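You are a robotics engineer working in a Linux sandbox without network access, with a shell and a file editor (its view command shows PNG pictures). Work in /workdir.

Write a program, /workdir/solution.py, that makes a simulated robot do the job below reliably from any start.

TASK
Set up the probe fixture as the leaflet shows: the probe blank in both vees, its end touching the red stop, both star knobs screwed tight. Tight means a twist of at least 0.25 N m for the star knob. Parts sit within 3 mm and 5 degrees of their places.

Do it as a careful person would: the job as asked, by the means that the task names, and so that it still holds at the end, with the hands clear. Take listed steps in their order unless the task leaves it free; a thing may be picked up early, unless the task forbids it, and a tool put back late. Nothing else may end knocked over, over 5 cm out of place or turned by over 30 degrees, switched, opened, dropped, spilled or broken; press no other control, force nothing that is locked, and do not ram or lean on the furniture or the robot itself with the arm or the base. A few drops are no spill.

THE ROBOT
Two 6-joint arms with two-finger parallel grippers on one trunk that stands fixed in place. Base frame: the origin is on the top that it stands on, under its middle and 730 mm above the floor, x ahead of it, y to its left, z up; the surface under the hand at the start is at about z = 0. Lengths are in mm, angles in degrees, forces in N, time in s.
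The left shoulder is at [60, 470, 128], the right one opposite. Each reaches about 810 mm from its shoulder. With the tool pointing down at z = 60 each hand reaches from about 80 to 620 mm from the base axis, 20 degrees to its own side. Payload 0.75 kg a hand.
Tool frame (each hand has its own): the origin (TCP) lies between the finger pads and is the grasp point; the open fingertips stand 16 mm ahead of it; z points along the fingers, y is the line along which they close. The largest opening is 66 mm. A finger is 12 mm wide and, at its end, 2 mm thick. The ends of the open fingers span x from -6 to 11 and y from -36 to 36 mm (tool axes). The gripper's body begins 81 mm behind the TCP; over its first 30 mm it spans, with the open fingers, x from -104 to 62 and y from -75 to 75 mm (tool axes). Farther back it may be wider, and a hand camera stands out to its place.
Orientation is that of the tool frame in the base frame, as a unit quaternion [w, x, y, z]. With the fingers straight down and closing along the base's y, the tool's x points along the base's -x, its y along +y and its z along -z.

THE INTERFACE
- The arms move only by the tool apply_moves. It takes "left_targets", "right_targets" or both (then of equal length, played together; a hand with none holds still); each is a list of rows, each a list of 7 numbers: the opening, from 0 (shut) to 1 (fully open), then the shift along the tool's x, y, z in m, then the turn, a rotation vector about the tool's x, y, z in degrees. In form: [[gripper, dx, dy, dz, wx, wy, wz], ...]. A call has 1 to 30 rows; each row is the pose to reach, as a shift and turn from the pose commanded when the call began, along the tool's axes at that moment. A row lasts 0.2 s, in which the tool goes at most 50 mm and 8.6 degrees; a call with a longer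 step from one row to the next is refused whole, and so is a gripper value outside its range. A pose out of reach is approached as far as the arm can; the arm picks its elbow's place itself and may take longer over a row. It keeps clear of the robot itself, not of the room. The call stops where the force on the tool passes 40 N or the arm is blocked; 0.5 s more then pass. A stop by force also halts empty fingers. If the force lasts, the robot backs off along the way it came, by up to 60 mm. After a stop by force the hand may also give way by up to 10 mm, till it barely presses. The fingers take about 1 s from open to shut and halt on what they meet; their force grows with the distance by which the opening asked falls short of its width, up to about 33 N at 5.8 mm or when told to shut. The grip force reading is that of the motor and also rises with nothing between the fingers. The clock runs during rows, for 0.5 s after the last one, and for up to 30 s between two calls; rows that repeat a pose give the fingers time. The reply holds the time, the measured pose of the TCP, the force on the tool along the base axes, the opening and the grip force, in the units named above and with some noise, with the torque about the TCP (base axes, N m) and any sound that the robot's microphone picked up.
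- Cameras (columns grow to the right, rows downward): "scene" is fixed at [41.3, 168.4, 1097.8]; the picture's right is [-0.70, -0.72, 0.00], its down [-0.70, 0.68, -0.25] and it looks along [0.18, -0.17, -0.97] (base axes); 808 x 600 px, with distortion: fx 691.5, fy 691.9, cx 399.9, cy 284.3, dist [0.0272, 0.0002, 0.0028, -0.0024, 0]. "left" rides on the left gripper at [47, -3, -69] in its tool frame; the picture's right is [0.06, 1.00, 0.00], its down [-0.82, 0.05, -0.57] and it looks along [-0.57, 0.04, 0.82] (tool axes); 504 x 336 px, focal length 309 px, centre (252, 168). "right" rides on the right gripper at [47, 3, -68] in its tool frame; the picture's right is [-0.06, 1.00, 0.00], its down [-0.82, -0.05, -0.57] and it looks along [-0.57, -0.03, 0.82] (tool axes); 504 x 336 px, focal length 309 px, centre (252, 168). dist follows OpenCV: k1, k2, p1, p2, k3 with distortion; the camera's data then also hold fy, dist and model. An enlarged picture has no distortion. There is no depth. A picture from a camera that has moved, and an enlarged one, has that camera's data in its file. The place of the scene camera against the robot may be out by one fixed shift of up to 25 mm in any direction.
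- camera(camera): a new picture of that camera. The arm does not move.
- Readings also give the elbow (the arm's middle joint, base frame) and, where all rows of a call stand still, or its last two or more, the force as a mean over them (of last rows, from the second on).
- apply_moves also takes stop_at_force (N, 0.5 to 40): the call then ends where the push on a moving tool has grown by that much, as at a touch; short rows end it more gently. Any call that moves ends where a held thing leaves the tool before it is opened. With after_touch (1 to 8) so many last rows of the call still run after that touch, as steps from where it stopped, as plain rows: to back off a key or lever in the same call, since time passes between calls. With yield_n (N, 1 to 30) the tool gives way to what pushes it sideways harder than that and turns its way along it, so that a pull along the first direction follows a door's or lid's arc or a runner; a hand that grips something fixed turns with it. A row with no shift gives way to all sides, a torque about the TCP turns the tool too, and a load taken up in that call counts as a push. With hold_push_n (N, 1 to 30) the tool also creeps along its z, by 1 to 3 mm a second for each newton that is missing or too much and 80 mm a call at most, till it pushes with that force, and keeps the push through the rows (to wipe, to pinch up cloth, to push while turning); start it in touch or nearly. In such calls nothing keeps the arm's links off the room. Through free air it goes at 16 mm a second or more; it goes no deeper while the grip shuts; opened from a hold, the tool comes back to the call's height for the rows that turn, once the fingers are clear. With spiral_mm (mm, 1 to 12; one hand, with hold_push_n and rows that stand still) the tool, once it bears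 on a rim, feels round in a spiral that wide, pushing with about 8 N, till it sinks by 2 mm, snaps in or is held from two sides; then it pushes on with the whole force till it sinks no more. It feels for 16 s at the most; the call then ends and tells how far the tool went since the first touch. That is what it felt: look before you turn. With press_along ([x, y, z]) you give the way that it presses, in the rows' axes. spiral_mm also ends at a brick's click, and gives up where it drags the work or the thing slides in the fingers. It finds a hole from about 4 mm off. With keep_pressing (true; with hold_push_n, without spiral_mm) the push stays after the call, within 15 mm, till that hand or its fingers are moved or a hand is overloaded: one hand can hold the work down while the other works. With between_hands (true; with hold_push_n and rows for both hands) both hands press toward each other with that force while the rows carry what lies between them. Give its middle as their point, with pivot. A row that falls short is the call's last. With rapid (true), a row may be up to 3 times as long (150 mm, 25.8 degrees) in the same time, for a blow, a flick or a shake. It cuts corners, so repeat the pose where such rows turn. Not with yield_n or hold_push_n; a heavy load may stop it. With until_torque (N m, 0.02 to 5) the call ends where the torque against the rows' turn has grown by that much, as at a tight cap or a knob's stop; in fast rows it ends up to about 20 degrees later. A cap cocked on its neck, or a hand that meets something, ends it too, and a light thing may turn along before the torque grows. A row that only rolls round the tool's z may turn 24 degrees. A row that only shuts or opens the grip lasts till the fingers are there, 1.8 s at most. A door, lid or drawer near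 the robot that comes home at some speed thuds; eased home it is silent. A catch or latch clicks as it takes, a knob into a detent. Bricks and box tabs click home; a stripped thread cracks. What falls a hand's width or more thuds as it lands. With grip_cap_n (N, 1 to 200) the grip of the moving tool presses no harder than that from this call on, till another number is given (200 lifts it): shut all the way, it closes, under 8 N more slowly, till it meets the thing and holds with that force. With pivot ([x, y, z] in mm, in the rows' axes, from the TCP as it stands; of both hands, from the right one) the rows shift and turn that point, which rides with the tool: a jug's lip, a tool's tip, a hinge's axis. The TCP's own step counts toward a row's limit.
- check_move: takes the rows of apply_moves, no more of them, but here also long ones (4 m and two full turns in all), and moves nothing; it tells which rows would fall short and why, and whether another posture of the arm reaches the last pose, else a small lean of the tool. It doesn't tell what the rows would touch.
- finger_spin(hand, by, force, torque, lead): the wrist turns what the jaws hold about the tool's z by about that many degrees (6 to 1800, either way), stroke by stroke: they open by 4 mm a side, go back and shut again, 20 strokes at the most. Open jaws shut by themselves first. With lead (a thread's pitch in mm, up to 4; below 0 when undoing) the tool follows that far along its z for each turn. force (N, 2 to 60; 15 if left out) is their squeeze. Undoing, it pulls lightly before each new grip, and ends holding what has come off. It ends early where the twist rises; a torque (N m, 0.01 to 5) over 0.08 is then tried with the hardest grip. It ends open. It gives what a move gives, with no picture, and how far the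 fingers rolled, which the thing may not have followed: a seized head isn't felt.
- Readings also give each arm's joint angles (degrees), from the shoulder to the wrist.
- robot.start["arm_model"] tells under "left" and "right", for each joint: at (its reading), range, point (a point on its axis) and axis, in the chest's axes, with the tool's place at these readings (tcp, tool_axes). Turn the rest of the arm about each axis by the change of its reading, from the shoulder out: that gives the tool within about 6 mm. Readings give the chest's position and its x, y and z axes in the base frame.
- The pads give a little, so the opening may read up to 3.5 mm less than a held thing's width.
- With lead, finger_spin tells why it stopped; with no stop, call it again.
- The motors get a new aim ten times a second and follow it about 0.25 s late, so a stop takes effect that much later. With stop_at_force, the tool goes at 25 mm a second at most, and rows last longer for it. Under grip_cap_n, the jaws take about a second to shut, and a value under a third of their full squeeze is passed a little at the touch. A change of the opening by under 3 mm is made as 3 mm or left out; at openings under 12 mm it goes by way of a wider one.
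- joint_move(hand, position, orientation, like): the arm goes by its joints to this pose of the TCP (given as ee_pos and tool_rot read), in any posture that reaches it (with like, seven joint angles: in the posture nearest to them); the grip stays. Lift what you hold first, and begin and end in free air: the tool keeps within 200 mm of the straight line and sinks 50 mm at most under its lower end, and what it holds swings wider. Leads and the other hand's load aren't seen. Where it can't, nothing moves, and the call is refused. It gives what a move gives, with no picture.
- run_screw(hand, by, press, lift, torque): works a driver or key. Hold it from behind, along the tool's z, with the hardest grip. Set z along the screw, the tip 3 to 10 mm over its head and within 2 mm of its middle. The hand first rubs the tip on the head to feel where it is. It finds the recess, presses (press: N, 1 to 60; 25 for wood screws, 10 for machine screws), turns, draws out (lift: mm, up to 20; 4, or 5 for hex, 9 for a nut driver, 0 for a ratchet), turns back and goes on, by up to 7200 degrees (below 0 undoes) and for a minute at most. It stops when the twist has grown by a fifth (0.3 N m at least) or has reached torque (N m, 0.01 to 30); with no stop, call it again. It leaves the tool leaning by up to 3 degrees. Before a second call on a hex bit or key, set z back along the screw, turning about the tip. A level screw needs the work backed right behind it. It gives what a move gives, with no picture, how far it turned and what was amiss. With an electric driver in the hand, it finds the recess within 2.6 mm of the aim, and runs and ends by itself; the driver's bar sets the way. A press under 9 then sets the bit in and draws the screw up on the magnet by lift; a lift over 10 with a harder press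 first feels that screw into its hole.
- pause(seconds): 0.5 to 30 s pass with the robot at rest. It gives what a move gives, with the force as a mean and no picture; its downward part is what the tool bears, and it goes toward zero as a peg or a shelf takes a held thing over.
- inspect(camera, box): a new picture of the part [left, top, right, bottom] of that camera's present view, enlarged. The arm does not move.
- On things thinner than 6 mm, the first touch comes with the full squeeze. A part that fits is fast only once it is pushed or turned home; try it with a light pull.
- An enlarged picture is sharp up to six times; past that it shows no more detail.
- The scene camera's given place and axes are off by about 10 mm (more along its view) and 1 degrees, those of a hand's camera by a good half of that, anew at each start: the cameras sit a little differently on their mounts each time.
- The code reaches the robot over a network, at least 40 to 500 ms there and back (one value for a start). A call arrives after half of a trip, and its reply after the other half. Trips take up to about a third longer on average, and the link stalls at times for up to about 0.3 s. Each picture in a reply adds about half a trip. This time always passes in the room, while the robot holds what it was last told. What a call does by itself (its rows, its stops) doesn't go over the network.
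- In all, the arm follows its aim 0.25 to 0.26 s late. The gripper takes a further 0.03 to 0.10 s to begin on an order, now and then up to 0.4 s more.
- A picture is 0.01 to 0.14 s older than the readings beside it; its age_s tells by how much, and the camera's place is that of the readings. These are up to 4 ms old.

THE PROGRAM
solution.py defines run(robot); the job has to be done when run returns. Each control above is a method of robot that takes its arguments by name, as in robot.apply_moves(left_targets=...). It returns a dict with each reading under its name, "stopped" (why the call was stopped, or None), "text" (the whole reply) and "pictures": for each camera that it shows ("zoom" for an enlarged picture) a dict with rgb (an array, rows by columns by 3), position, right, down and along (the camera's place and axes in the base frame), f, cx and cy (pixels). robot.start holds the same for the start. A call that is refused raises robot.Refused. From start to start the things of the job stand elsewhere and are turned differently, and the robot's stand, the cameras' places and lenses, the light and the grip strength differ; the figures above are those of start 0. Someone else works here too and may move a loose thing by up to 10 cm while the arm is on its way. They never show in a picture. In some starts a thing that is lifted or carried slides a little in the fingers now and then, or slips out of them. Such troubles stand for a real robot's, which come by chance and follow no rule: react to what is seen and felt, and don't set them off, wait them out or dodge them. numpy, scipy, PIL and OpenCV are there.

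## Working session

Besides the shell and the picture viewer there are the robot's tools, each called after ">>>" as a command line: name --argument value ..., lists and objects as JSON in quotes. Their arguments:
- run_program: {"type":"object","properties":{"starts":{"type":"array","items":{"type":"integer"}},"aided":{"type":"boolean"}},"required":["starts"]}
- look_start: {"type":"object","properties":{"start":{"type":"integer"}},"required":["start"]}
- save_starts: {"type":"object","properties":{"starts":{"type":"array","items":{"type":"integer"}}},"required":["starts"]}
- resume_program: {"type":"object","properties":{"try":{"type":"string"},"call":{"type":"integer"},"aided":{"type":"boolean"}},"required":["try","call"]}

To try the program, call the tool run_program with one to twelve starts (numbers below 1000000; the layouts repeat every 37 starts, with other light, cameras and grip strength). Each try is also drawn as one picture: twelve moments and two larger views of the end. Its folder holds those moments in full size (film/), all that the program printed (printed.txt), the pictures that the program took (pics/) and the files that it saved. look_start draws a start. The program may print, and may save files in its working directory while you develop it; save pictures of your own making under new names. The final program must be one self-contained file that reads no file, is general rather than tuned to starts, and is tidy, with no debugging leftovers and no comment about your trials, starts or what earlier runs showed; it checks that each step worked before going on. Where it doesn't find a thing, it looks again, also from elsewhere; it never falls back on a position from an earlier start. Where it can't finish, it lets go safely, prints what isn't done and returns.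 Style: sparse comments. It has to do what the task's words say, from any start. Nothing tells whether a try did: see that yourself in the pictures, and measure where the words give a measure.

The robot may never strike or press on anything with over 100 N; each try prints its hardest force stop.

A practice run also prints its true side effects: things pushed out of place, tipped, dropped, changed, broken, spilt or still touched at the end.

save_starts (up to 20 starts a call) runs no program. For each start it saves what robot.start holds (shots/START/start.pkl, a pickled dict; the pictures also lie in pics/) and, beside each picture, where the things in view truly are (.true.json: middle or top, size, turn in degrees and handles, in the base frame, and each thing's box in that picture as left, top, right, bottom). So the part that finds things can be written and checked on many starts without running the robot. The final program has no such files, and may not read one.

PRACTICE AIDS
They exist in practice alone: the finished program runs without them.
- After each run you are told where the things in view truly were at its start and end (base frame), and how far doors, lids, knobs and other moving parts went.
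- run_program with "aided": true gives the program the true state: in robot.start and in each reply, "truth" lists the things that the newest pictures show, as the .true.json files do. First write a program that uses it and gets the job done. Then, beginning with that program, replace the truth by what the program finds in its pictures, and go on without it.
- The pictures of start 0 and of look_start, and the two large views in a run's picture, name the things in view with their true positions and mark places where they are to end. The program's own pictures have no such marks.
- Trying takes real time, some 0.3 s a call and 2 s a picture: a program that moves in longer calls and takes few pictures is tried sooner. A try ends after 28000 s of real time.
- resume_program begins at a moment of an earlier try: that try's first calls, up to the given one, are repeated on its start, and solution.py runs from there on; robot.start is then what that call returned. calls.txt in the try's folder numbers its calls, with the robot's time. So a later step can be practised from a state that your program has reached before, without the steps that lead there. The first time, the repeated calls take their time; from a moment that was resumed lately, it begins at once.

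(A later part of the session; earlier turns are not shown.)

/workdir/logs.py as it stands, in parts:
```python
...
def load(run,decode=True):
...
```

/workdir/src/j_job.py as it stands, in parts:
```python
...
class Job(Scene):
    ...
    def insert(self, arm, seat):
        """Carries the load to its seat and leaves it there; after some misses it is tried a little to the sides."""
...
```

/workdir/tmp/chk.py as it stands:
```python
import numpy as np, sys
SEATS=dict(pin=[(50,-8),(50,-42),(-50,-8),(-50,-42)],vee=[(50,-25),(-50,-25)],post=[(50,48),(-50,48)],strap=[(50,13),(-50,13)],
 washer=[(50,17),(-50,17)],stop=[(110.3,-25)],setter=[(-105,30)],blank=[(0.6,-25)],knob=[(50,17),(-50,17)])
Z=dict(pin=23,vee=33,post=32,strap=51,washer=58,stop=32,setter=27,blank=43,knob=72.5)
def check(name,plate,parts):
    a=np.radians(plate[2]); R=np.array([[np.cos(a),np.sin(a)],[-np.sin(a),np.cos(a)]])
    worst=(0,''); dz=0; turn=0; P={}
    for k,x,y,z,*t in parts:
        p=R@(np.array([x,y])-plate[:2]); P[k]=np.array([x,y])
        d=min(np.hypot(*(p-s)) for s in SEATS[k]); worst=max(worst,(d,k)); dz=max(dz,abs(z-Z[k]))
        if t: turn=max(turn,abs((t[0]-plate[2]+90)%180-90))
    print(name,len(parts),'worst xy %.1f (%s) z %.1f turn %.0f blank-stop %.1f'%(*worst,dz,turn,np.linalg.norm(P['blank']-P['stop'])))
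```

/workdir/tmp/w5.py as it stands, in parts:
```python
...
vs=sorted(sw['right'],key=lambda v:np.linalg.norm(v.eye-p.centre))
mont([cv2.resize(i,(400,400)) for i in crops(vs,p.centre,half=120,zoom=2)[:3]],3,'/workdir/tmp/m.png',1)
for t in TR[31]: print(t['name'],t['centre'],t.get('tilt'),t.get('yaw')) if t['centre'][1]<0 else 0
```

>>> run_program --starts '[275,276,277,280,284,285,287,288,291,292,293,295]' --aided false

```text
start 275: the program ran to its end; ended at 1782 s after 968 calls; force stops 0; side effects: none; picture: runs/025_start275/film.png
truly, at the start (base frame, mm): tooling plate middle [400.0, -22.0, 37.0], turned 96.0 degrees; dowel pin middle [149.0, 358.0, 15.0], turned -77.0 degrees; dowel pin middle [289.0, 309.0, 24.0], turned 113.0 degrees; dowel pin middle [312.0, 249.0, 24.0], turned -94.0 degrees; dowel pin middle [321.0, 175.0, 24.0], turned 40.0 degrees; dowelled vee block middle [387.0, 314.0, 20.0], turned -94.0 degrees; heel post middle [412.0, -411.0, 17.0], turned 91.0 degrees; strap clamp middle [264.0, -237.0, 15.0], turned 146.0 degrees; thick washer middle [287.0, -415.0, 19.0], turned -90.0 degrees; dowelled vee block middle [421.0, 250.0, 20.0], turned -37.0 degrees; heel post middle [412.0, -320.0, 17.0], turned -89.0 degrees; strap clamp middle [345.0, -222.0, 13.0], turned 162.0 degrees; thick washer middle [287.0, -455.0, 19.0], turned -90.0 degrees; end stop middle [501.0, -392.0, 22.0], turned 20.0 degrees; height setter middle [420.0, -180.0, 17.0], turned -175.0 degrees; probe blank middle [463.0, 263.0, 31.0], turned -94.0 degrees
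truly, at the end (base frame, mm): tooling plate middle [400.0, -22.0, 37.0], turned 96.0 degrees; dowel pin middle [437.0, 32.0, 23.0], turned -97.0 degrees; dowelled vee block middle [420.0, 30.0, 33.0], turned -84.0 degrees; heel post middle [357.0, -76.0, 32.0], turned -21.0 degrees; strap clamp middle [392.0, -73.0, 51.0], turned 95.0 degrees; thick washer middle [388.0, -73.0, 58.0], turned -97.0 degrees; dowelled vee block middle [430.0, -70.0, 33.0], turned -84.0 degrees; heel post middle [347.0, 23.0, 32.0], turned 159.0 degrees; strap clamp middle [382.0, 27.0, 51.0], turned 95.0 degrees; thick washer middle [379.0, 26.0, 58.0], turned 86.0 degrees; end stop middle [414.0, 90.0, 32.0], turned 63.0 degrees; height setter middle [380.0, -130.0, 27.0], turned -100.0 degrees; probe blank middle [425.0, -20.0, 43.0], turned -84.0 degrees; star knob middle [378.0, 26.0, 73.0], turned -91.0 degrees; star knob middle [388.0, -73.0, 73.0], turned 65.0 degrees; black hose middle [361.0, 447.0, 4.0]
Setback: the dowel pin missed its seat.
Setback: the left arm was stopped: stopped in row 7 (left hand): the held thing left the tool; the commanded pose is now the measured one.
Setback: the strap clamp missed its seat.
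Setback: the strap clamp missed its seat.
The probe fixture is set up.

start 276: the program ran to its end; ended at 1713 s after 906 calls; force stops 0; side effects: none; picture: runs/025_start276/film.png
truly, at the start (base frame, mm): tooling plate middle [275.0, 104.0, 37.0], turned 12.0 degrees; dowel pin middle [301.0, 484.0, 24.0], turned -173.0 degrees; dowel pin middle [256.0, 414.0, 24.0], turned -28.0 degrees; dowel pin middle [321.0, 241.0, 24.0], turned 87.0 degrees; dowel pin middle [334.0, 357.0, 24.0], turned 65.0 degrees; dowelled vee block middle [377.0, 435.0, 20.0], turned 26.0 degrees; heel post middle [330.0, -346.0, 31.0], turned 6.0 degrees; strap clamp middle [293.0, -201.0, 15.0], turned -107.0 degrees; thick washer middle [287.0, -315.0, 19.0], turned -90.0 degrees; dowelled vee block middle [413.0, 320.0, 20.0], turned 179.0 degrees; heel post middle [450.0, -151.0, 31.0], turned -95.0 degrees; strap clamp middle [291.0, -110.0, 10.0], turned 104.0 degrees; thick washer middle [287.0, -355.0, 19.0], turned -90.0 degrees; end stop middle [487.0, -340.0, 31.0], turned 66.0 degrees; height setter middle [417.0, -190.0, 26.0], turned 109.0 degrees; probe blank middle [445.0, 365.0, 31.0], turned -90.0 degrees
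truly, at the end (base frame, mm): tooling plate middle [275.0, 103.0, 37.0], turned 12.0 degrees; dowel pin middle [333.0, 72.0, 23.0], turned 68.0 degrees; dowelled vee block middle [330.0, 89.0, 33.0], turned 12.0 degrees; heel post middle [315.0, 161.0, 32.0], turned -46.0 degrees; strap clamp middle [224.0, 105.0, 51.0], turned 12.0 degrees; thick washer middle [321.0, 131.0, 58.0], turned 88.0 degrees; dowelled vee block middle [232.0, 68.0, 33.0], turned 12.0 degrees; heel post middle [217.0, 140.0, 32.0], turned -24.0 degrees; strap clamp middle [322.0, 126.0, 51.0], turned 12.0 degrees; thick washer middle [223.0, 110.0, 58.0], turned 95.0 degrees; end stop middle [388.0, 102.0, 32.0], turned 81.0 degrees; height setter middle [166.0, 111.0, 27.0], turned 165.0 degrees; probe blank middle [281.0, 79.0, 43.0], turned 12.0 degrees; star knob middle [223.0, 110.0, 73.0], turned 76.0 degrees; star knob middle [321.0, 130.0, 73.0], turned 28.0 degrees; vee block board middle [365.0, 365.0, 17.0], turned -90.0 degrees
Setback: the dowel pin missed its seat.
Setback: the dowel pin missed its seat.
Setback: the dowel pin missed its seat.
The probe fixture is set up.

start 277: the program ran to its end; ended at 1396 s after 839 calls; force stops 0; side effects: none; picture: runs/025_start277/film.png
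truly, at the start (base frame, mm): tooling plate middle [320.0, -17.0, 37.0], turned 60.0 degrees; dowel pin middle [219.0, 418.0, 24.0], turned 128.0 degrees; dowel pin middle [245.0, 328.0, 24.0], turned -91.0 degrees; dowel pin middle [263.0, 195.0, 24.0], turned 147.0 degrees; dowel pin middle [267.0, 220.0, 24.0], turned -147.0 degrees; dowelled vee block middle [302.0, 373.0, 20.0], turned 79.0 degrees; heel post middle [420.0, -191.0, 31.0], turned -6.0 degrees; strap clamp middle [272.0, -201.0, 15.0], turned 81.0 degrees; thick washer middle [244.0, -374.0, 19.0], turned -89.0 degrees; dowelled vee block middle [440.0, 291.0, 20.0], turned -49.0 degrees; heel post middle [373.0, -212.0, 31.0], turned -10.0 degrees; strap clamp middle [222.0, -263.0, 15.0], turned 84.0 degrees; thick washer middle [245.0, -414.0, 19.0], turned -89.0 degrees; end stop middle [438.0, -254.0, 31.0], turned -36.0 degrees; height setter middle [400.0, -430.0, 26.0], turned 102.0 degrees; probe blank middle [395.0, 301.0, 31.0], turned -91.0 degrees
truly, at the end (base frame, mm): tooling plate middle [320.0, -17.0, 37.0], turned 60.0 degrees; dowel pin middle [382.0, 5.0, 23.0], turned -153.0 degrees; dowelled vee block middle [316.0, -73.0, 33.0], turned -120.0 degrees; strap clamp middle [284.0, -53.0, 51.0], turned 59.0 degrees; thick washer middle [331.0, 35.0, 58.0], turned 75.0 degrees; dowelled vee block middle [367.0, 14.0, 33.0], turned -120.0 degrees; heel post middle [304.0, 51.0, 32.0], turned 127.0 degrees; strap clamp middle [334.0, 33.0, 51.0], turned 59.0 degrees; end stop middle [397.0, 65.0, 32.0], turned 4.0 degrees; height setter middle [241.0, -92.0, 27.0], turned 150.0 degrees; probe blank middle [342.0, -29.0, 43.0], turned -120.0 degrees; star knob middle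 [331.0, 35.0, 73.0], turned -105.0 degrees; star knob middle [280.0, -51.0, 73.0], turned 16.0 degrees; black hose middle [311.0, 497.0, 4.0]; black plug middle [205.0, 479.0, 7.0], turned 90.0 degrees; clamp board middle [322.0, -313.0, 12.0], turned -89.0 degrees
The probe fixture is set up.

start 280: the program ran to its end; ended at 1664 s after 861 calls; force stops 0; side effects: none; picture: runs/025_start280/film.png
truly, at the start (base frame, mm): tooling plate middle [333.0, 41.0, 37.0], turned -176.0 degrees; dowel pin middle [318.0, 399.0, 24.0], turned -89.0 degrees; dowel pin middle [257.0, 426.0, 24.0], turned -24.0 degrees; dowel pin middle [317.0, 310.0, 24.0], turned 59.0 degrees; dowel pin middle [329.0, 199.0, 24.0], turned 155.0 degrees; dowelled vee block middle [359.0, 243.0, 20.0], turned -84.0 degrees; heel post middle [410.0, -263.0, 31.0], turned -141.0 degrees; strap clamp middle [315.0, -195.0, 15.0], turned -104.0 degrees; thick washer middle [285.0, -361.0, 19.0], turned -88.0 degrees; dowelled vee block middle [497.0, 379.0, 20.0], turned -58.0 degrees; heel post middle [477.0, -355.0, 31.0], turned -132.0 degrees; strap clamp middle [271.0, -277.0, 15.0], turned 125.0 degrees; thick washer middle [287.0, -401.0, 19.0], turned -88.0 degrees; end stop middle [452.0, -425.0, 22.0], turned -153.0 degrees; height setter middle [568.0, -309.0, 12.0], turned 90.0 degrees; probe blank middle [448.0, 310.0, 31.0], turned -91.0 degrees
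truly, at the end (base frame, mm): tooling plate middle [333.0, 41.0, 37.0], turned -176.0 degrees; dowel pin middle [280.0, 79.0, 23.0], turned 28.0 degrees; dowel pin middle [380.0, 86.0, 23.0], turned 163.0 degrees; dowelled vee block middle [281.0, 62.0, 33.0], turned -176.0 degrees; heel post middle [386.0, -3.0, 32.0], turned -105.0 degrees; strap clamp middle [284.0, 25.0, 51.0], turned -177.0 degrees; thick washer middle [284.0, 20.0, 58.0], turned -21.0 degrees; dowelled vee block middle [381.0, 70.0, 33.0], turned -176.0 degrees; heel post middle [286.0, -10.0, 32.0], turned -65.0 degrees; strap clamp middle [383.0, 31.0, 51.0], turned -174.0 degrees; thick washer middle [384.0, 28.0, 58.0], turned 108.0 degrees; end stop middle [221.0, 58.0, 32.0], turned -74.0 degrees; height setter middle [440.0, 19.0, 27.0], turned -91.0 degrees; probe blank middle [330.0, 66.0, 43.0], turned 4.0 degrees; star knob middle [284.0, 21.0, 72.0], turned 161.0 degrees; star knob middle [384.0, 28.0, 73.0], turned -10.0 degrees
Setback: the height setter missed its seat.
Setback: the height setter missed its seat.
Setback: the washer missed its seat.
The probe fixture is set up.

start 284: the program ran to its end; ended at 1333 s after 852 calls; force stops 0; side effects: none; picture: runs/025_start284/film.png
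truly, at the start (base frame, mm): tooling plate middle [313.0, 61.0, 37.0], turned -63.0 degrees; dowel pin middle [289.0, 252.0, 24.0], turned 10.0 degrees; dowel pin middle [268.0, 271.0, 24.0], turned -105.0 degrees; dowelled vee block middle [447.0, 317.0, 20.0], turned -31.0 degrees; heel post middle [380.0, -176.0, 31.0], turned -169.0 degrees; strap clamp middle [291.0, -154.0, 15.0], turned -90.0 degrees; thick washer middle [243.0, -305.0, 19.0], turned -90.0 degrees; dowelled vee block middle [338.0, 358.0, 20.0], turned -155.0 degrees; heel post middle [297.0, -289.0, 31.0], turned -40.0 degrees; strap clamp middle [272.0, -200.0, 15.0], turned 81.0 degrees; thick washer middle [243.0, -345.0, 19.0], turned -90.0 degrees; end stop middle [368.0, -228.0, 31.0], turned 119.0 degrees; height setter middle [345.0, -283.0, 26.0], turned 91.0 degrees; probe blank middle [404.0, 354.0, 31.0], turned -93.0 degrees; star knob middle [420.0, -124.0, 22.0], turned -103.0 degrees; star knob middle [370.0, -329.0, 22.0], turned 176.0 degrees
truly, at the end (base frame, mm): tooling plate middle [313.0, 61.0, 37.0], turned -63.0 degrees; dowel pin middle [298.0, -3.0, 23.0], turned 90.0 degrees; dowelled vee block middle [268.0, 94.0, 33.0], turned -63.0 degrees; heel post middle [379.0, 38.0, 32.0], turned -170.0 degrees; strap clamp middle [303.0, 112.0, 51.0], turned -64.0 degrees; dowelled vee block middle [314.0, 5.0, 33.0], turned -63.0 degrees; heel post middle [334.0, 127.0, 32.0], turned 149.0 degrees; strap clamp middle [348.0, 22.0, 51.0], turned -64.0 degrees; thick washer middle [306.0, 113.0, 58.0], turned 93.0 degrees; end stop middle [340.0, -49.0, 32.0], turned 149.0 degrees; height setter middle [293.0, 168.0, 27.0], turned 101.0 degrees; probe blank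 middle [291.0, 50.0, 43.0], turned -63.0 degrees; star knob middle [306.0, 113.0, 73.0], turned -164.0 degrees; star knob middle [351.0, 24.0, 73.0], turned 144.0 degrees; vee block board middle [324.0, 358.0, 17.0], turned -93.0 degrees; black hose middle [311.0, 547.0, 4.0]
Setback: the height setter missed its seat.
Setback: the strap clamp missed its seat.
Setback: the strap clamp missed its seat.
Setback: the strap clamp missed its seat.
Setback: the strap clamp missed its seat.
The probe fixture is set up.

start 285: the program ran to its end; ended at 1279 s after 780 calls; force stops 0; side effects: none; picture: runs/025_start285/film.png
truly, at the start (base frame, mm): tooling plate middle [334.0, 36.0, 37.0], turned 159.0 degrees; dowel pin middle [338.0, 408.0, 24.0], turned 110.0 degrees; dowel pin middle [300.0, 180.0, 15.0], turned 135.0 degrees; dowel pin middle [328.0, 265.0, 24.0], turned -49.0 degrees; dowelled vee block middle [486.0, 331.0, 20.0], turned -150.0 degrees; heel post middle [477.0, -200.0, 31.0], turned 173.0 degrees; strap clamp middle [311.0, -208.0, 15.0], turned 110.0 degrees; thick washer middle [286.0, -365.0, 19.0], turned -91.0 degrees; dowelled vee block middle [480.0, 235.0, 20.0], turned 17.0 degrees; heel post middle [500.0, -425.0, 22.0], turned -177.0 degrees; strap clamp middle [337.0, -271.0, 15.0], turned -91.0 degrees; thick washer middle [284.0, -405.0, 19.0], turned -91.0 degrees; end stop middle [321.0, -319.0, 31.0], turned -68.0 degrees; height setter middle [406.0, -212.0, 26.0], turned -22.0 degrees; probe blank middle [445.0, 315.0, 31.0], turned -90.0 degrees; star knob middle [416.0, -358.0, 22.0], turned 134.0 degrees
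truly, at the end (base frame, mm): tooling plate middle [334.0, 36.0, 37.0], turned 159.0 degrees; dowel pin middle [303.0, 94.0, 23.0], turned -46.0 degrees; dowelled vee block middle [390.0, 41.0, 33.0], turned -21.0 degrees; heel post middle [363.0, -27.0, 32.0], turned 143.0 degrees; strap clamp middle [282.0, 42.0, 51.0], turned 158.0 degrees; thick washer middle [281.0, 39.0, 58.0], turned -114.0 degrees; dowelled vee block middle [297.0, 78.0, 33.0], turned 159.0 degrees; heel post middle [270.0, 10.0, 32.0], turned -107.0 degrees; strap clamp middle [376.0, 6.0, 51.0], turned 158.0 degrees; thick washer middle [374.0, 3.0, 58.0], turned -103.0 degrees; end stop middle [240.0, 100.0, 32.0], turned 124.0 degrees; height setter middle [421.0, -30.0, 27.0], turned -5.0 degrees; probe blank middle [342.0, 60.0, 43.0], turned -21.0 degrees; star knob middle [281.0, 39.0, 73.0], turned 138.0 degrees; star knob middle [374.0, 2.0, 73.0], turned -115.0 degrees; black plug middle [255.0, 479.0, 7.0], turned 90.0 degrees
The probe fixture is set up.

start 287: the program ran to its end; ended at 1396 s after 814 calls; force stops 0; side effects: none; picture: runs/025_start287/film.png
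truly, at the start (base frame, mm): tooling plate middle [227.0, -20.0, 37.0], turned -71.0 degrees; dowel pin middle [206.0, 358.0, 24.0], turned 175.0 degrees; dowel pin middle [107.0, 354.0, 15.0], turned 165.0 degrees; dowel pin middle [290.0, 162.0, 24.0], turned -9.0 degrees; dowelled vee block middle [346.0, 165.0, 20.0], turned -83.0 degrees; heel post middle [440.0, -477.0, 31.0], turned 93.0 degrees; strap clamp middle [174.0, -333.0, 13.0], turned 85.0 degrees; thick washer middle [237.0, -415.0, 19.0], turned -90.0 degrees; dowelled vee block middle [317.0, 381.0, 20.0], turned -61.0 degrees; heel post middle [440.0, -311.0, 31.0], turned -36.0 degrees; strap clamp middle [269.0, -211.0, 6.0], turned -85.0 degrees; thick washer middle [237.0, -455.0, 19.0], turned -90.0 degrees; end stop middle [339.0, -322.0, 31.0], turned -104.0 degrees; height setter middle [433.0, -349.0, 26.0], turned -91.0 degrees; probe blank middle [395.0, 265.0, 31.0], turned -90.0 degrees; star knob middle [470.0, -260.0, 20.0], turned 89.0 degrees
truly, at the end (base frame, mm): tooling plate middle [227.0, -20.0, 37.0], turned -71.0 degrees; dowel pin middle [204.0, -81.0, 23.0], turned -172.0 degrees; dowelled vee block middle [187.0, 19.0, 33.0], turned -71.0 degrees; heel post middle [289.0, -52.0, 32.0], turned 134.0 degrees; strap clamp middle [256.0, -63.0, 51.0], turned -72.0 degrees; thick washer middle [227.0, 33.0, 58.0], turned -90.0 degrees; dowelled vee block middle [220.0, -76.0, 33.0], turned 109.0 degrees; heel post middle [256.0, 43.0, 32.0], turned 47.0 degrees; strap clamp middle [223.0, 31.0, 51.0], turned -71.0 degrees; thick washer middle [260.0, -62.0, 58.0], turned -72.0 degrees; end stop middle [239.0, -132.0, 32.0], turned -60.0 degrees; height setter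 middle [221.0, 89.0, 27.0], turned -14.0 degrees; probe blank middle [204.0, -28.0, 43.0], turned -71.0 degrees; star knob middle [259.0, -62.0, 73.0], turned -68.0 degrees; star knob middle [227.0, 33.0, 73.0], turned -41.0 degrees; black hose middle [311.0, 447.0, 4.0]
The probe fixture is set up.

start 288: the program ran to its end; ended at 1650 s after 875 calls; force stops 0; side effects: none; picture: runs/025_start288/film.png
truly, at the start (base frame, mm): tooling plate middle [339.0, 84.0, 37.0], turned -39.0 degrees; dowel pin middle [226.0, 457.0, 15.0], turned 163.0 degrees; dowel pin middle [323.0, 488.0, 24.0], turned -156.0 degrees; dowel pin middle [341.0, 358.0, 24.0], turned -151.0 degrees; dowel pin middle [315.0, 345.0, 24.0], turned 13.0 degrees; dowelled vee block middle [502.0, 361.0, 18.0], turned -129.0 degrees; heel post middle [413.0, -231.0, 31.0], turned 177.0 degrees; strap clamp middle [287.0, -105.0, 6.0], turned 97.0 degrees; thick washer middle [284.0, -322.0, 19.0], turned -95.0 degrees; dowelled vee block middle [376.0, 467.0, 20.0], turned -148.0 degrees; heel post middle [382.0, -193.0, 31.0], turned -129.0 degrees; strap clamp middle [266.0, -211.0, 15.0], turned -1.0 degrees; thick washer middle [280.0, -362.0, 19.0], turned -95.0 degrees; end stop middle [490.0, -162.0, 31.0], turned 10.0 degrees; height setter middle [392.0, -266.0, 26.0], turned -155.0 degrees; probe blank middle [445.0, 365.0, 31.0], turned -90.0 degrees
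truly, at the end (base frame, mm): tooling plate middle [339.0, 84.0, 37.0], turned -39.0 degrees; dowelled vee block middle [285.0, 96.0, 33.0], turned 141.0 degrees; heel post middle [331.0, 153.0, 32.0], turned 19.0 degrees; strap clamp middle [309.0, 126.0, 51.0], turned -40.0 degrees; thick washer middle [389.0, 65.0, 58.0], turned -130.0 degrees; dowelled vee block middle [362.0, 33.0, 33.0], turned 141.0 degrees; heel post middle [408.0, 90.0, 32.0], turned -88.0 degrees; strap clamp middle [387.0, 62.0, 51.0], turned -38.0 degrees; thick washer middle [311.0, 129.0, 58.0], turned 15.0 degrees; end stop middle [408.0, -5.0, 32.0], turned 39.0 degrees; height setter middle [277.0, 174.0, 27.0], turned -165.0 degrees; probe blank middle [323.0, 64.0, 43.0], turned -39.0 degrees; star knob middle [311.0, 129.0, 73.0], turned -143.0 degrees; star knob middle [388.0, 66.0, 73.0], turned -27.0 degrees; vee block board middle [365.0, 365.0, 17.0], turned -90.0 degrees; black plug middle [255.0, 529.0, 7.0], turned 90.0 degrees
Setback: the dowel pin missed its seat.
Setback: the dowel pin missed its seat.
Setback: the dowel pin missed its seat.
Setback: the dowel pin missed its seat.
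Setback: the dowel pin missed its seat.
Setback: the strap clamp missed its seat.
The probe fixture is set up.

start 291: the program ran to its end; ended at 1758 s after 968 calls; force stops 0; side effects: none; picture: runs/025_start291/film.png
truly, at the start (base frame, mm): tooling plate middle [249.0, -27.0, 37.0], turned 124.0 degrees; dowel pin middle [84.0, 364.0, 15.0], turned -94.0 degrees; dowel pin middle [287.0, 198.0, 24.0], turned -132.0 degrees; dowelled vee block middle [443.0, 344.0, 20.0], turned 59.0 degrees; heel post middle [321.0, -227.0, 22.0], turned 166.0 degrees; strap clamp middle [287.0, -273.0, 15.0], turned -89.0 degrees; thick washer middle [240.0, -423.0, 19.0], turned -89.0 degrees; dowelled vee block middle [304.0, 379.0, 20.0], turned -118.0 degrees; heel post middle [373.0, -442.0, 31.0], turned -73.0 degrees; strap clamp middle [212.0, -334.0, 15.0], turned 125.0 degrees; thick washer middle [241.0, -463.0, 19.0], turned -89.0 degrees; end stop middle [425.0, -460.0, 31.0], turned 107.0 degrees; height setter middle [496.0, -248.0, 17.0], turned 112.0 degrees; probe blank middle [395.0, 265.0, 31.0], turned -90.0 degrees; star knob middle [355.0, -374.0, 22.0], turned 149.0 degrees; star knob middle [306.0, -472.0, 22.0], turned -142.0 degrees
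truly, at the end (base frame, mm): tooling plate middle [249.0, -27.0, 37.0], turned 124.0 degrees; dowel pin middle [256.0, 38.0, 23.0], turned -46.0 degrees; dowelled vee block middle [298.0, -54.0, 33.0], turned -56.0 degrees; heel post middle [181.0, -12.0, 32.0], turned 169.0 degrees; strap clamp middle [210.0, 8.0, 51.0], turned 123.0 degrees; thick washer middle [262.0, -78.0, 58.0], turned -47.0 degrees; dowelled vee block middle [242.0, 28.0, 33.0], turned 124.0 degrees; heel post middle [237.0, -95.0, 32.0], turned -26.0 degrees; strap clamp middle [266.0, -76.0, 51.0], turned 124.0 degrees; thick washer middle [207.0, 6.0, 58.0], turned 6.0 degrees; end stop middle [208.0, 78.0, 32.0], turned -180.0 degrees; height setter middle [283.0, -131.0, 27.0], turned 8.0 degrees; probe blank middle [269.0, -13.0, 43.0], turned -56.0 degrees; star knob middle [207.0, 5.0, 73.0], turned 153.0 degrees; star knob middle [263.0, -78.0, 73.0], turned -117.0 degrees; black hose middle [311.0, 447.0, 4.0]
Setback: the dowel pin missed its seat.
Setback: the left arm fell short.
The probe fixture is set up.

start 292: the program ran to its end; ended at 1717 s after 851 calls; force stops 0; side effects: none; picture: runs/025_start292/film.png
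truly, at the start (base frame, mm): tooling plate middle [255.0, 78.0, 37.0], turned 117.0 degrees; dowel pin middle [216.0, 449.0, 24.0], turned 127.0 degrees; dowel pin middle [250.0, 466.0, 24.0], turned 141.0 degrees; dowel pin middle [269.0, 325.0, 24.0], turned -43.0 degrees; dowel pin middle [279.0, 358.0, 24.0], turned 76.0 degrees; dowelled vee block middle [456.0, 395.0, 17.0], turned 164.0 degrees; heel post middle [402.0, -71.0, 8.0], turned -172.0 degrees; strap clamp middle [206.0, -144.0, 15.0], turned -66.0 degrees; thick washer middle [236.0, -310.0, 19.0], turned -90.0 degrees; dowelled vee block middle [324.0, 273.0, 20.0], turned 165.0 degrees; heel post middle [310.0, -253.0, 31.0], turned -137.0 degrees; strap clamp middle [285.0, -215.0, 15.0], turned -90.0 degrees; thick washer middle [235.0, -350.0, 19.0], turned -90.0 degrees; end stop middle [359.0, -273.0, 19.0], turned 91.0 degrees; height setter middle [453.0, -232.0, 17.0], turned -55.0 degrees; probe blank middle [395.0, 365.0, 31.0], turned -90.0 degrees
truly, at the end (base frame, mm): tooling plate middle [255.0, 78.0, 37.0], turned 117.0 degrees; dowel pin middle [269.0, 142.0, 23.0], turned -74.0 degrees; dowelled vee block middle [255.0, 134.0, 33.0], turned 117.0 degrees; heel post middle [235.0, 12.0, 32.0], turned -147.0 degrees; strap clamp middle [267.0, 28.0, 51.0], turned 117.0 degrees; thick washer middle [217.0, 115.0, 58.0], turned 76.0 degrees; dowelled vee block middle [300.0, 45.0, 33.0], turned -63.0 degrees; heel post middle [189.0, 101.0, 32.0], turned -134.0 degrees; strap clamp middle [221.0, 117.0, 51.0], turned 117.0 degrees; thick washer middle [262.0, 26.0, 58.0], turned -93.0 degrees; end stop middle [226.0, 188.0, 32.0], turned -7.0 degrees; height setter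 middle [277.0, -29.0, 27.0], turned -38.0 degrees; probe blank middle [277.0, 91.0, 43.0], turned -63.0 degrees; star knob middle [263.0, 26.0, 73.0], turned -47.0 degrees; star knob middle [217.0, 115.0, 73.0], turned -4.0 degrees; vee block board middle [315.0, 365.0, 17.0], turned -90.0 degrees
Setback: the dowel pin missed its seat.
The probe fixture is set up.

start 293: the program ran to its end; ended at 1374 s after 855 calls; force stops 0; side effects: none; picture: runs/025_start293/film.png
truly, at the start (base frame, mm): tooling plate middle [329.0, -4.0, 37.0], turned 177.0 degrees; dowel pin middle [316.0, 412.0, 24.0], turned -50.0 degrees; dowel pin middle [264.0, 445.0, 24.0], turned -136.0 degrees; heel post middle [475.0, -125.0, 22.0], turned -166.0 degrees; strap clamp middle [332.0, -163.0, 15.0], turned -91.0 degrees; thick washer middle [280.0, -312.0, 19.0], turned -91.0 degrees; dowelled vee block middle [350.0, 236.0, 19.0], turned -7.0 degrees; heel post middle [348.0, -376.0, 31.0], turned 152.0 degrees; strap clamp middle [223.0, -233.0, 11.0], turned -1.0 degrees; thick washer middle [280.0, -352.0, 19.0], turned -91.0 degrees; end stop middle [427.0, -201.0, 31.0], turned 135.0 degrees; height setter middle [569.0, -371.0, 12.0], turned 100.0 degrees; probe blank middle [445.0, 365.0, 31.0], turned -90.0 degrees; star knob middle [485.0, -220.0, 22.0], turned -29.0 degrees; star knob middle [427.0, -132.0, 22.0], turned 100.0 degrees; clamp board middle [359.0, -254.0, 12.0], turned -91.0 degrees
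truly, at the end (base frame, mm): tooling plate middle [329.0, -4.0, 37.0], turned 177.0 degrees; dowel pin middle [281.0, 40.0, 23.0], turned -121.0 degrees; dowelled vee block middle [380.0, 19.0, 33.0], turned 177.0 degrees; heel post middle [376.0, -54.0, 32.0], turned -166.0 degrees; strap clamp middle [378.0, -19.0, 51.0], turned 177.0 degrees; thick washer middle [278.0, -18.0, 58.0], turned -60.0 degrees; dowelled vee block middle [280.0, 23.0, 33.0], turned -3.0 degrees; heel post middle [277.0, -50.0, 32.0], turned -151.0 degrees; strap clamp middle [278.0, -14.0, 51.0], turned 177.0 degrees; thick washer middle [378.0, -23.0, 58.0], turned -27.0 degrees; end stop middle [220.0, 26.0, 32.0], turned 165.0 degrees; height setter middle [432.0, -39.0, 27.0], turned 151.0 degrees; probe blank middle [329.0, 21.0, 43.0], turned -3.0 degrees; star knob middle [378.0, -23.0, 73.0], turned -79.0 degrees; star knob middle [278.0, -19.0, 73.0], turned 82.0 degrees; vee block board middle [365.0, 365.0, 17.0], turned -90.0 degrees
Setback: the height setter missed its seat.
Setback: the end stop missed its seat.
The probe fixture is set up.

start 295: the program ran to its end; ended at 1636 s after 884 calls; force stops 0; side effects: none; picture: runs/025_start295/film.png
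truly, at the start (base frame, mm): tooling plate middle [356.0, 85.0, 37.0], turned -4.0 degrees; dowel pin middle [311.0, 432.0, 24.0], turned -34.0 degrees; dowel pin middle [333.0, 322.0, 24.0], turned 141.0 degrees; dowel pin middle [311.0, 206.0, 24.0], turned -110.0 degrees; dowel pin middle [337.0, 215.0, 24.0], turned 152.0 degrees; dowelled vee block middle [359.0, 410.0, 20.0], turned 10.0 degrees; heel post middle [500.0, -371.0, 22.0], turned -152.0 degrees; strap clamp middle [336.0, -215.0, 15.0], turned -90.0 degrees; thick washer middle [287.0, -365.0, 19.0], turned -90.0 degrees; dowelled vee block middle [510.0, 255.0, 17.0], turned -163.0 degrees; heel post middle [400.0, -333.0, 31.0], turned 124.0 degrees; strap clamp middle [298.0, -288.0, 15.0], turned -41.0 degrees; thick washer middle [287.0, -405.0, 19.0], turned -90.0 degrees; end stop middle [420.0, -240.0, 31.0], turned -2.0 degrees; height setter middle [343.0, -437.0, 17.0], turned 50.0 degrees; probe blank middle [445.0, 315.0, 31.0], turned -90.0 degrees
truly, at the end (base frame, mm): tooling plate middle [356.0, 85.0, 37.0], turned -5.0 degrees; dowel pin middle [403.0, 39.0, 23.0], turned 116.0 degrees; dowelled vee block middle [305.0, 64.0, 33.0], turned -5.0 degrees; heel post middle [410.0, 129.0, 32.0], turned 152.0 degrees; strap clamp middle [307.0, 102.0, 51.0], turned -5.0 degrees; thick washer middle [408.0, 98.0, 58.0], turned 104.0 degrees; dowelled vee block middle [404.0, 56.0, 33.0], turned 175.0 degrees; strap clamp middle [407.0, 94.0, 51.0], turned -5.0 degrees; thick washer middle [308.0, 106.0, 58.0], turned 160.0 degrees; end stop middle [464.0, 51.0, 32.0], turned 52.0 degrees; height setter middle [254.0, 123.0, 27.0], turned 88.0 degrees; probe blank middle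 [355.0, 60.0, 43.0], turned -5.0 degrees; star knob middle [407.0, 98.0, 73.0], turned 120.0 degrees; star knob middle [308.0, 106.0, 73.0], turned -40.0 degrees; black plug middle [256.0, 479.0, 7.0], turned 90.0 degrees; black hose middle [361.0, 497.0, 4.0]
Setback: the strap clamp missed its seat.
The probe fixture is set up.
```

```bash
cd /workdir; cat > tmp/chk25.py <<'E'
from chk import check
check(275,(400,-22,96),[('pin',437,32,23),('vee',420,30,33,-84),('post',357,-76,32),('strap',392,-73,51,95),('washer',388,-73,58),('vee',430,-70,33,-84),('post',347,23,32),('strap',382,27,51,95),('washer',379,26,58),('stop',414,90,32),('setter',380,-130,27),('blank',425,-20,43,-84),('knob',378,26,73),('knob',388,-73,73)])
check(276,(275,103,12),[('pin',333,72,23),('vee',330,89,33,12),('post',315,161,32),('strap',224,105,51,12),('washer',321,131,58),('vee',232,68,33,12),('post',217,140,32),('strap',322,126,51,12),('washer',223,110,58),('stop',388,102,32),('setter',166,111,27),('blank',281,79,43,12),('knob',223,110,73),('knob',321,130,73)])
check(277,(320,-17,60),[('pin',382,5,23),('vee',316,-73,33,-120),('strap',284,-53,51,59),('washer',331,35,58),('vee',367,14,33,-120),('post',304,51,32),('strap',334,33,51,59),('stop',397,65,32),('setter',241,-92,27),('blank',342,-29,43,-120),('knob',331,35,73),('knob',280,-51,73)])
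check(280,(333,41,-176),[('pin',280,79,23),('pin',380,86,23),('vee',281,62,33,-176),('post',386,-3,32),('strap',284,25,51,-177),('washer',284,20,58),('vee',381,70,33,-176),('post',286,-10,32),('strap',383,31,51,-174),('washer',384,28,58),('stop',221,58,32),('setter',440,19,27),('blank',330,66,43,4),('knob',284,21,72),('knob',384,28,73)])
check(284,(313,61,-63),[('pin',298,-3,23),('vee',268,94,33,-63),('post',379,38,32),('strap',303,112,51,-64),('vee',314,5,33,-63),('post',334,127,32),('strap',348,22,51,-64),('washer',306,113,58),('stop',340,-49,32),('setter',293,168,27),('blank',291,50,43,-63),('knob',306,113,73),('knob',351,24,73)])
check(285,(334,36,159),[('pin',303,94,23),('vee',390,41,33,-21),('post',363,-27,32),('strap',282,42,51,158),('washer',281,39,58),('vee',297,78,33,159),('post',270,10,32),('strap',376,6,51,158),('washer',374,3,58),('stop',240,100,32),('setter',421,-30,27),('blank',342,60,43,-21),('knob',281,39,73),('knob',374,2,73)])
check(287,(227,-20,-71),[('pin',204,-81,23),('vee',187,19,33,-71),('post',289,-52,32),('strap',256,-63,51,-72),('washer',227,33,58),('vee',220,-76,33,109),('post',256,43,32),('strap',223,31,51,-71),('washer',260,-62,58),('stop',239,-132,32),('setter',221,89,27),('blank',204,-28,43,-71),('knob',259,-62,73),('knob',227,33,73)])
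check(288,(339,84,-39),[('vee',285,96,33,141),('post',331,153,32),('strap',309,126,51,-40),('washer',389,65,58),('vee',362,33,33,141),('post',408,90,32),('strap',387,62,51,-38),('washer',311,129,58),('stop',408,-5,32),('setter',277,174,27),('blank',323,64,43,-39),('knob',311,129,73),('knob',388,66,73)])
check(291,(249,-27,124),[('pin',256,38,23),('vee',298,-54,33,-56),('post',181,-12,32),('strap',210,8,51,123),('washer',262,-78,58),('vee',242,28,33,124),('post',237,-95,32),('strap',266,-76,51,124),('washer',207,6,58),('stop',208,78,32),('setter',283,-131,27),('blank',269,-13,43,-56),('knob',207,5,73),('knob',263,-78,73)])
check(292,(255,78,117),[('pin',269,142,23),('vee',255,134,33,117),('post',235,12,32),('strap',267,28,51,117),('washer',217,115,58),('vee',300,45,33,-63),('post',189,101,32),('strap',221,117,51,117),('washer',262,26,58),('stop',226,188,32),('setter',277,-29,27),('blank',277,91,43,-63),('knob',263,26,73),('knob',217,115,73)])
check(293,(329,-4,177),[('pin',281,40,23),('vee',380,19,33,177),('post',376,-54,32),('strap',378,-19,51,177),('washer',278,-18,58),('vee',280,23,33,-3),('post',277,-50,32),('strap',278,-14,51,177),('washer',378,-23,58),('stop',220,26,32),('setter',432,-39,27),('blank',329,21,43,-3),('knob',378,-23,73),('knob',278,-19,73)])
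check(295,(356,85,-5),[('pin',403,39,23),('vee',305,64,33,-5),('post',410,129,32),('strap',307,102,51,-5),('washer',408,98,58),('vee',404,56,33,175),('strap',407,94,51,-5),('stop',464,51,32),('setter',254,123,27),('blank',355,60,43,-5),('washer',308,106,58),('knob',407,98,73),('knob',308,106,73)])
E
cd tmp && python chk25.py; cd ..; cat runs/025_*/printed.txt | sort | uniq -c; ls runs/025_start277/film runs/025_start277/pics | head -30; ls runs/025_start277/pics | tail -8; cmp solution.py runs/025_start277/solution.py && echo same
```

```text
275 14 worst xy 1.2 (blank) z 0.5 turn 1 blank-stop 110.5
276 14 worst xy 1.3 (post) z 0.5 turn 0 blank-stop 109.4
277 12 worst xy 1.1 (setter) z 0.5 turn 1 blank-stop 108.9
280 15 worst xy 0.9 (strap) z 0.5 turn 2 blank-stop 109.3
284 13 worst xy 1.2 (strap) z 0.5 turn 1 blank-stop 110.5
285 14 worst xy 1.1 (stop) z 0.5 turn 1 blank-stop 109.6
287 14 worst xy 0.8 (blank) z 0.5 turn 1 blank-stop 109.7
288 13 worst xy 1.2 (strap) z 0.5 turn 1 blank-stop 109.5
291 14 worst xy 1.1 (washer) z 0.5 turn 1 blank-stop 109.6
292 14 worst xy 1.3 (stop) z 0.5 turn 0 blank-stop 109.6
293 14 worst xy 0.8 (post) z 0.5 turn 0 blank-stop 109.1
295 13 worst xy 1.1 (vee) z 0.5 turn 0 blank-stop 109.4
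     11 Setback: the dowel pin missed its seat.
      1 Setback: the end stop missed its seat.
      4 Setback: the height setter missed its seat.
      1 Setback: the left arm fell short.
      1 Setback: the left arm was stopped: stopped in row 7 (left hand): the held thing left the tool; the commanded pose is now the measured one.
      8 Setback: the strap clamp missed its seat.
      1 Setback: the washer missed its seat.
     12 The probe fixture is set up.
runs/025_start277/film:
00_0s.png
01_37s.png
02_87s.png
03_133s.png
04_217s.png
05_331s.png
06_461s.png
07_711s.png
08_832s.png
09_973s.png
10_1205s.png
11_1396s.png

runs/025_start277/pics:
000_left.json
000_left.png
000_right.json
000_right.png
000_scene.json
000_scene.png
009_left.json
009_left.png
011_left.json
011_left.png
013_left.json
013_left.png
016_left.json
016_left.png
018_left.json
838_zoom.json
838_zoom.png
844_left.json
844_left.png
895_zoom.json
895_zoom.png
897_zoom.json
897_zoom.png
same
```

View /workdir/runs/025_start275/film.png

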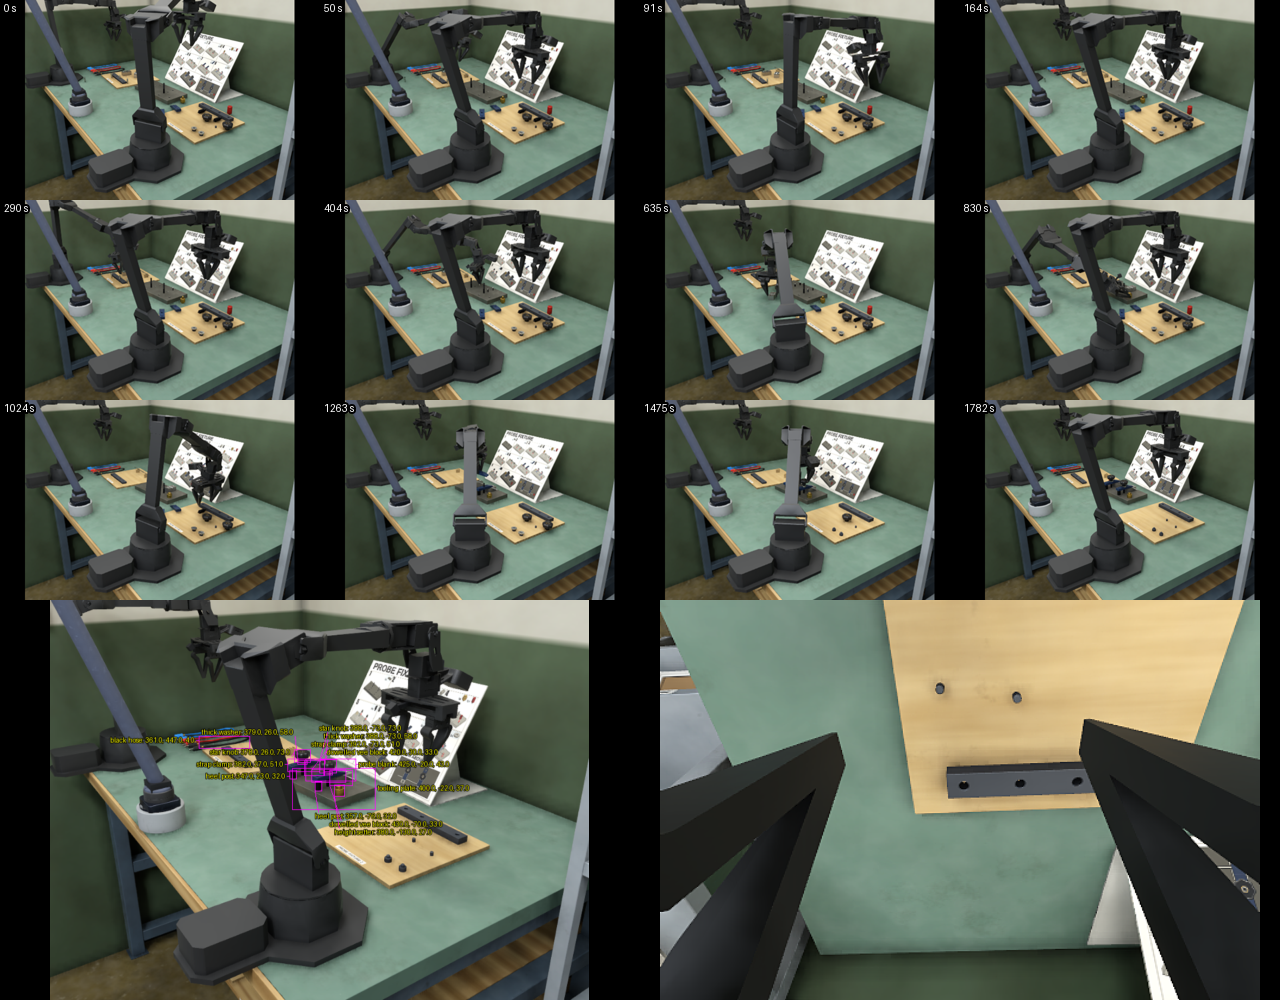

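```bash
cd /workdir; export OMP_NUM_THREADS=1; cat > tmp/near.py <<'E'
import json,glob,sys,numpy as np,cv2
def pics(run):
    out=[]
    for f in sorted(glob.glob(f'runs/{run}/pics/*.json'),key=lambda f:int(f.split('/')[-1].split('_')[0])):
        out.append((f[:-5]+'.png',json.load(open(f))))
    return out
if __name__=='__main__':
    for run in ('025_start277','025_start275'):
        P=pics(run); print(len(P),P[-1][1])
E
python tmp/near.py
```

```text
247 {'position': [260.5, 75.0, 198.1], 'right': [0.4891, 0.8723, 0.0041], 'down': [0.6111, -0.3459, 0.7119], 'along': [0.6224, -0.3457, -0.7022], 'f': 648.6, 'cx': 260.4, 'cy': 333.9, 'age_s': 0.034}
289 {'position': [301.6, 40.5, 189.1], 'right': [0.1668, 0.986, 0.0046], 'down': [0.6717, -0.1171, 0.7315], 'along': [0.7219, -0.1189, -0.6818], 'f': 644.6, 'cx': 269.7, 'cy': 331.8, 'age_s': 0.049}
```

```bash
cd /workdir; export OMP_NUM_THREADS=1; cat > tmp/near2.py <<'E'
import sys; sys.path.insert(0,'tmp')
from near import *
def best(run,pt,n,zoom,last,fmin=0):
    P=pics(run)[-last:]; res=[]
    for f,c in P:
        if 'scene' in f or ('zoom' in f)!=zoom or c['f']<fmin: continue
        im=cv2.imread(f); d=np.array(pt)-c['position']; z=d@c['along']
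        if z<=0: continue
        u,v=c['cx']+c['f']*(d@c['right'])/z,c['cy']+c['f']*(d@c['down'])/z
        h,w=im.shape[:2]
        if 0<u<w and 0<v<h: res.append((np.hypot(u/w-.5,v/h-.5)-c['f']/z/20,f,im))
    return sorted(res,key=lambda r:r[0])[:n]
tiles=[]
for run,pt,last,fmin in [('025_start277',(254,-36,35),12,0),('025_start295',(310,137,35),12,0),('025_start275',(415,80,43),70,1000),('025_start284',(336,-39,43),70,1000)]:
    for s,f,im in best(run,pt,2,True,last,fmin):
        t=cv2.resize(im,(400,400)); cv2.putText(t,f.split('/')[1][9:]+' '+f.split('/')[-1],(4,16),0,.55,(0,255,255),2); tiles.append(t)
while len(tiles)%4: tiles.append(np.zeros_like(tiles[0]))
cv2.imwrite('tmp/m.png',np.vstack([np.hstack(tiles[i:i+4]) for i in range(0,len(tiles),4)]))
E
python tmp/near2.py
```

```text
(no output)
```

View /workdir/tmp/m.png

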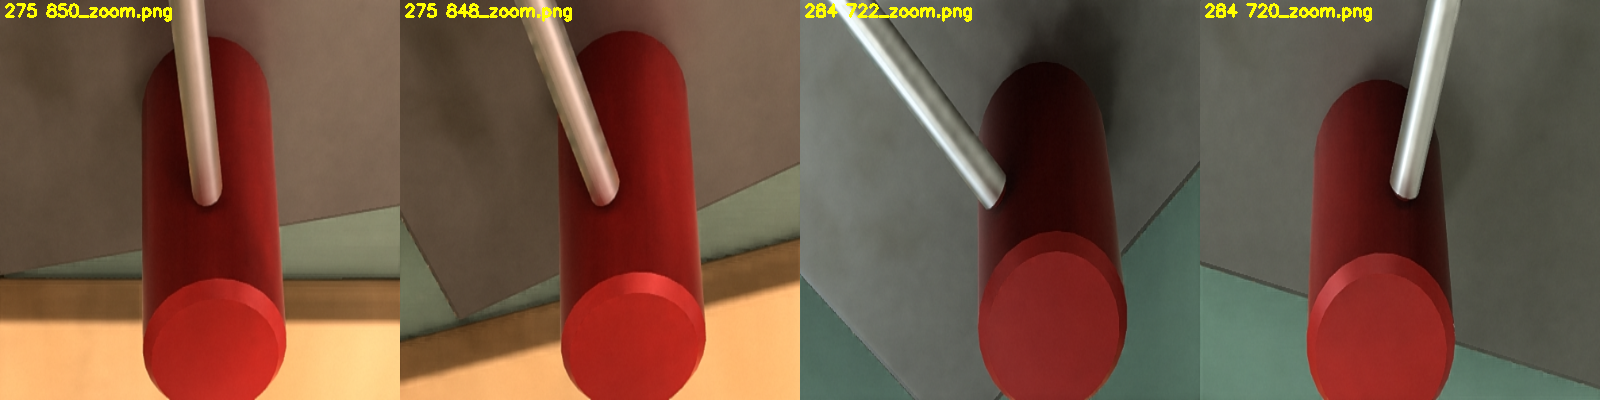

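```bash
cd /workdir; export OMP_NUM_THREADS=1; cat > tmp/near3.py <<'E'
import sys; sys.path.insert(0,'tmp')
from near import *
tiles=[]
for run,pt in [('025_start277',(254,-36,35)),('025_start295',(310,137,35))]:
    res=[]
    for f,c in pics(run)[-75:]:
        if 'scene' in f: continue
        d=np.array(pt)-c['position']; z=d@c['along']
        if z<=0: continue
        im=cv2.imread(f); u,v=c['cx']+c['f']*(d@c['right'])/z,c['cy']+c['f']*(d@c['down'])/z
        h,w=im.shape[:2]
        if -40<u<w+40 and -40<v<h+40: res.append((f,im))
    print(run,[f.split('/')[-1] for f,_ in res])
    z=[r for r in res if 'zoom' in r[0]]
    for f,im in z[-3:]+[r for r in res if 'zoom' not in r[0]][-1:]:
        t=cv2.resize(im,(400,400)); cv2.putText(t,f.split('/')[1][9:]+' '+f.split('/')[-1],(4,16),0,.55,(0,255,255),2); tiles.append(t)
    while len(tiles)%4: tiles.append(np.zeros((400,400,3),np.uint8))
cv2.imwrite('tmp/m.png',np.vstack([np.hstack(tiles[i:i+4]) for i in range(0,len(tiles),4)]))
E
python tmp/near3.py
```

```text
025_start277 ['573_zoom.png', '574_right.png', '582_zoom.png', '585_zoom.png', '587_zoom.png', '605_zoom.png', '620_zoom.png', '623_zoom.png', '628_zoom.png', '631_zoom.png', '632_left.png', '647_zoom.png', '667_zoom.png', '668_right.png', '676_zoom.png', '679_zoom.png', '700_right.png', '738_zoom.png', '739_right.png', '744_zoom.png', '747_zoom.png', '754_right.png', '806_zoom.png', '808_zoom.png']
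025_start295 ['600_zoom.png', '601_right.png', '612_zoom.png', '613_right.png', '620_zoom.png', '623_zoom.png', '625_zoom.png', '670_zoom.png', '671_left.png', '684_zoom.png', '704_zoom.png', '705_right.png', '715_zoom.png', '717_zoom.png', '736_right.png', '776_zoom.png', '777_right.png', '783_zoom.png', '786_zoom.png', '788_zoom.png', '793_left.png', '845_zoom.png', '847_zoom.png', '871_zoom.png', '872_right.png', '889_left.png', '940_zoom.png']
```

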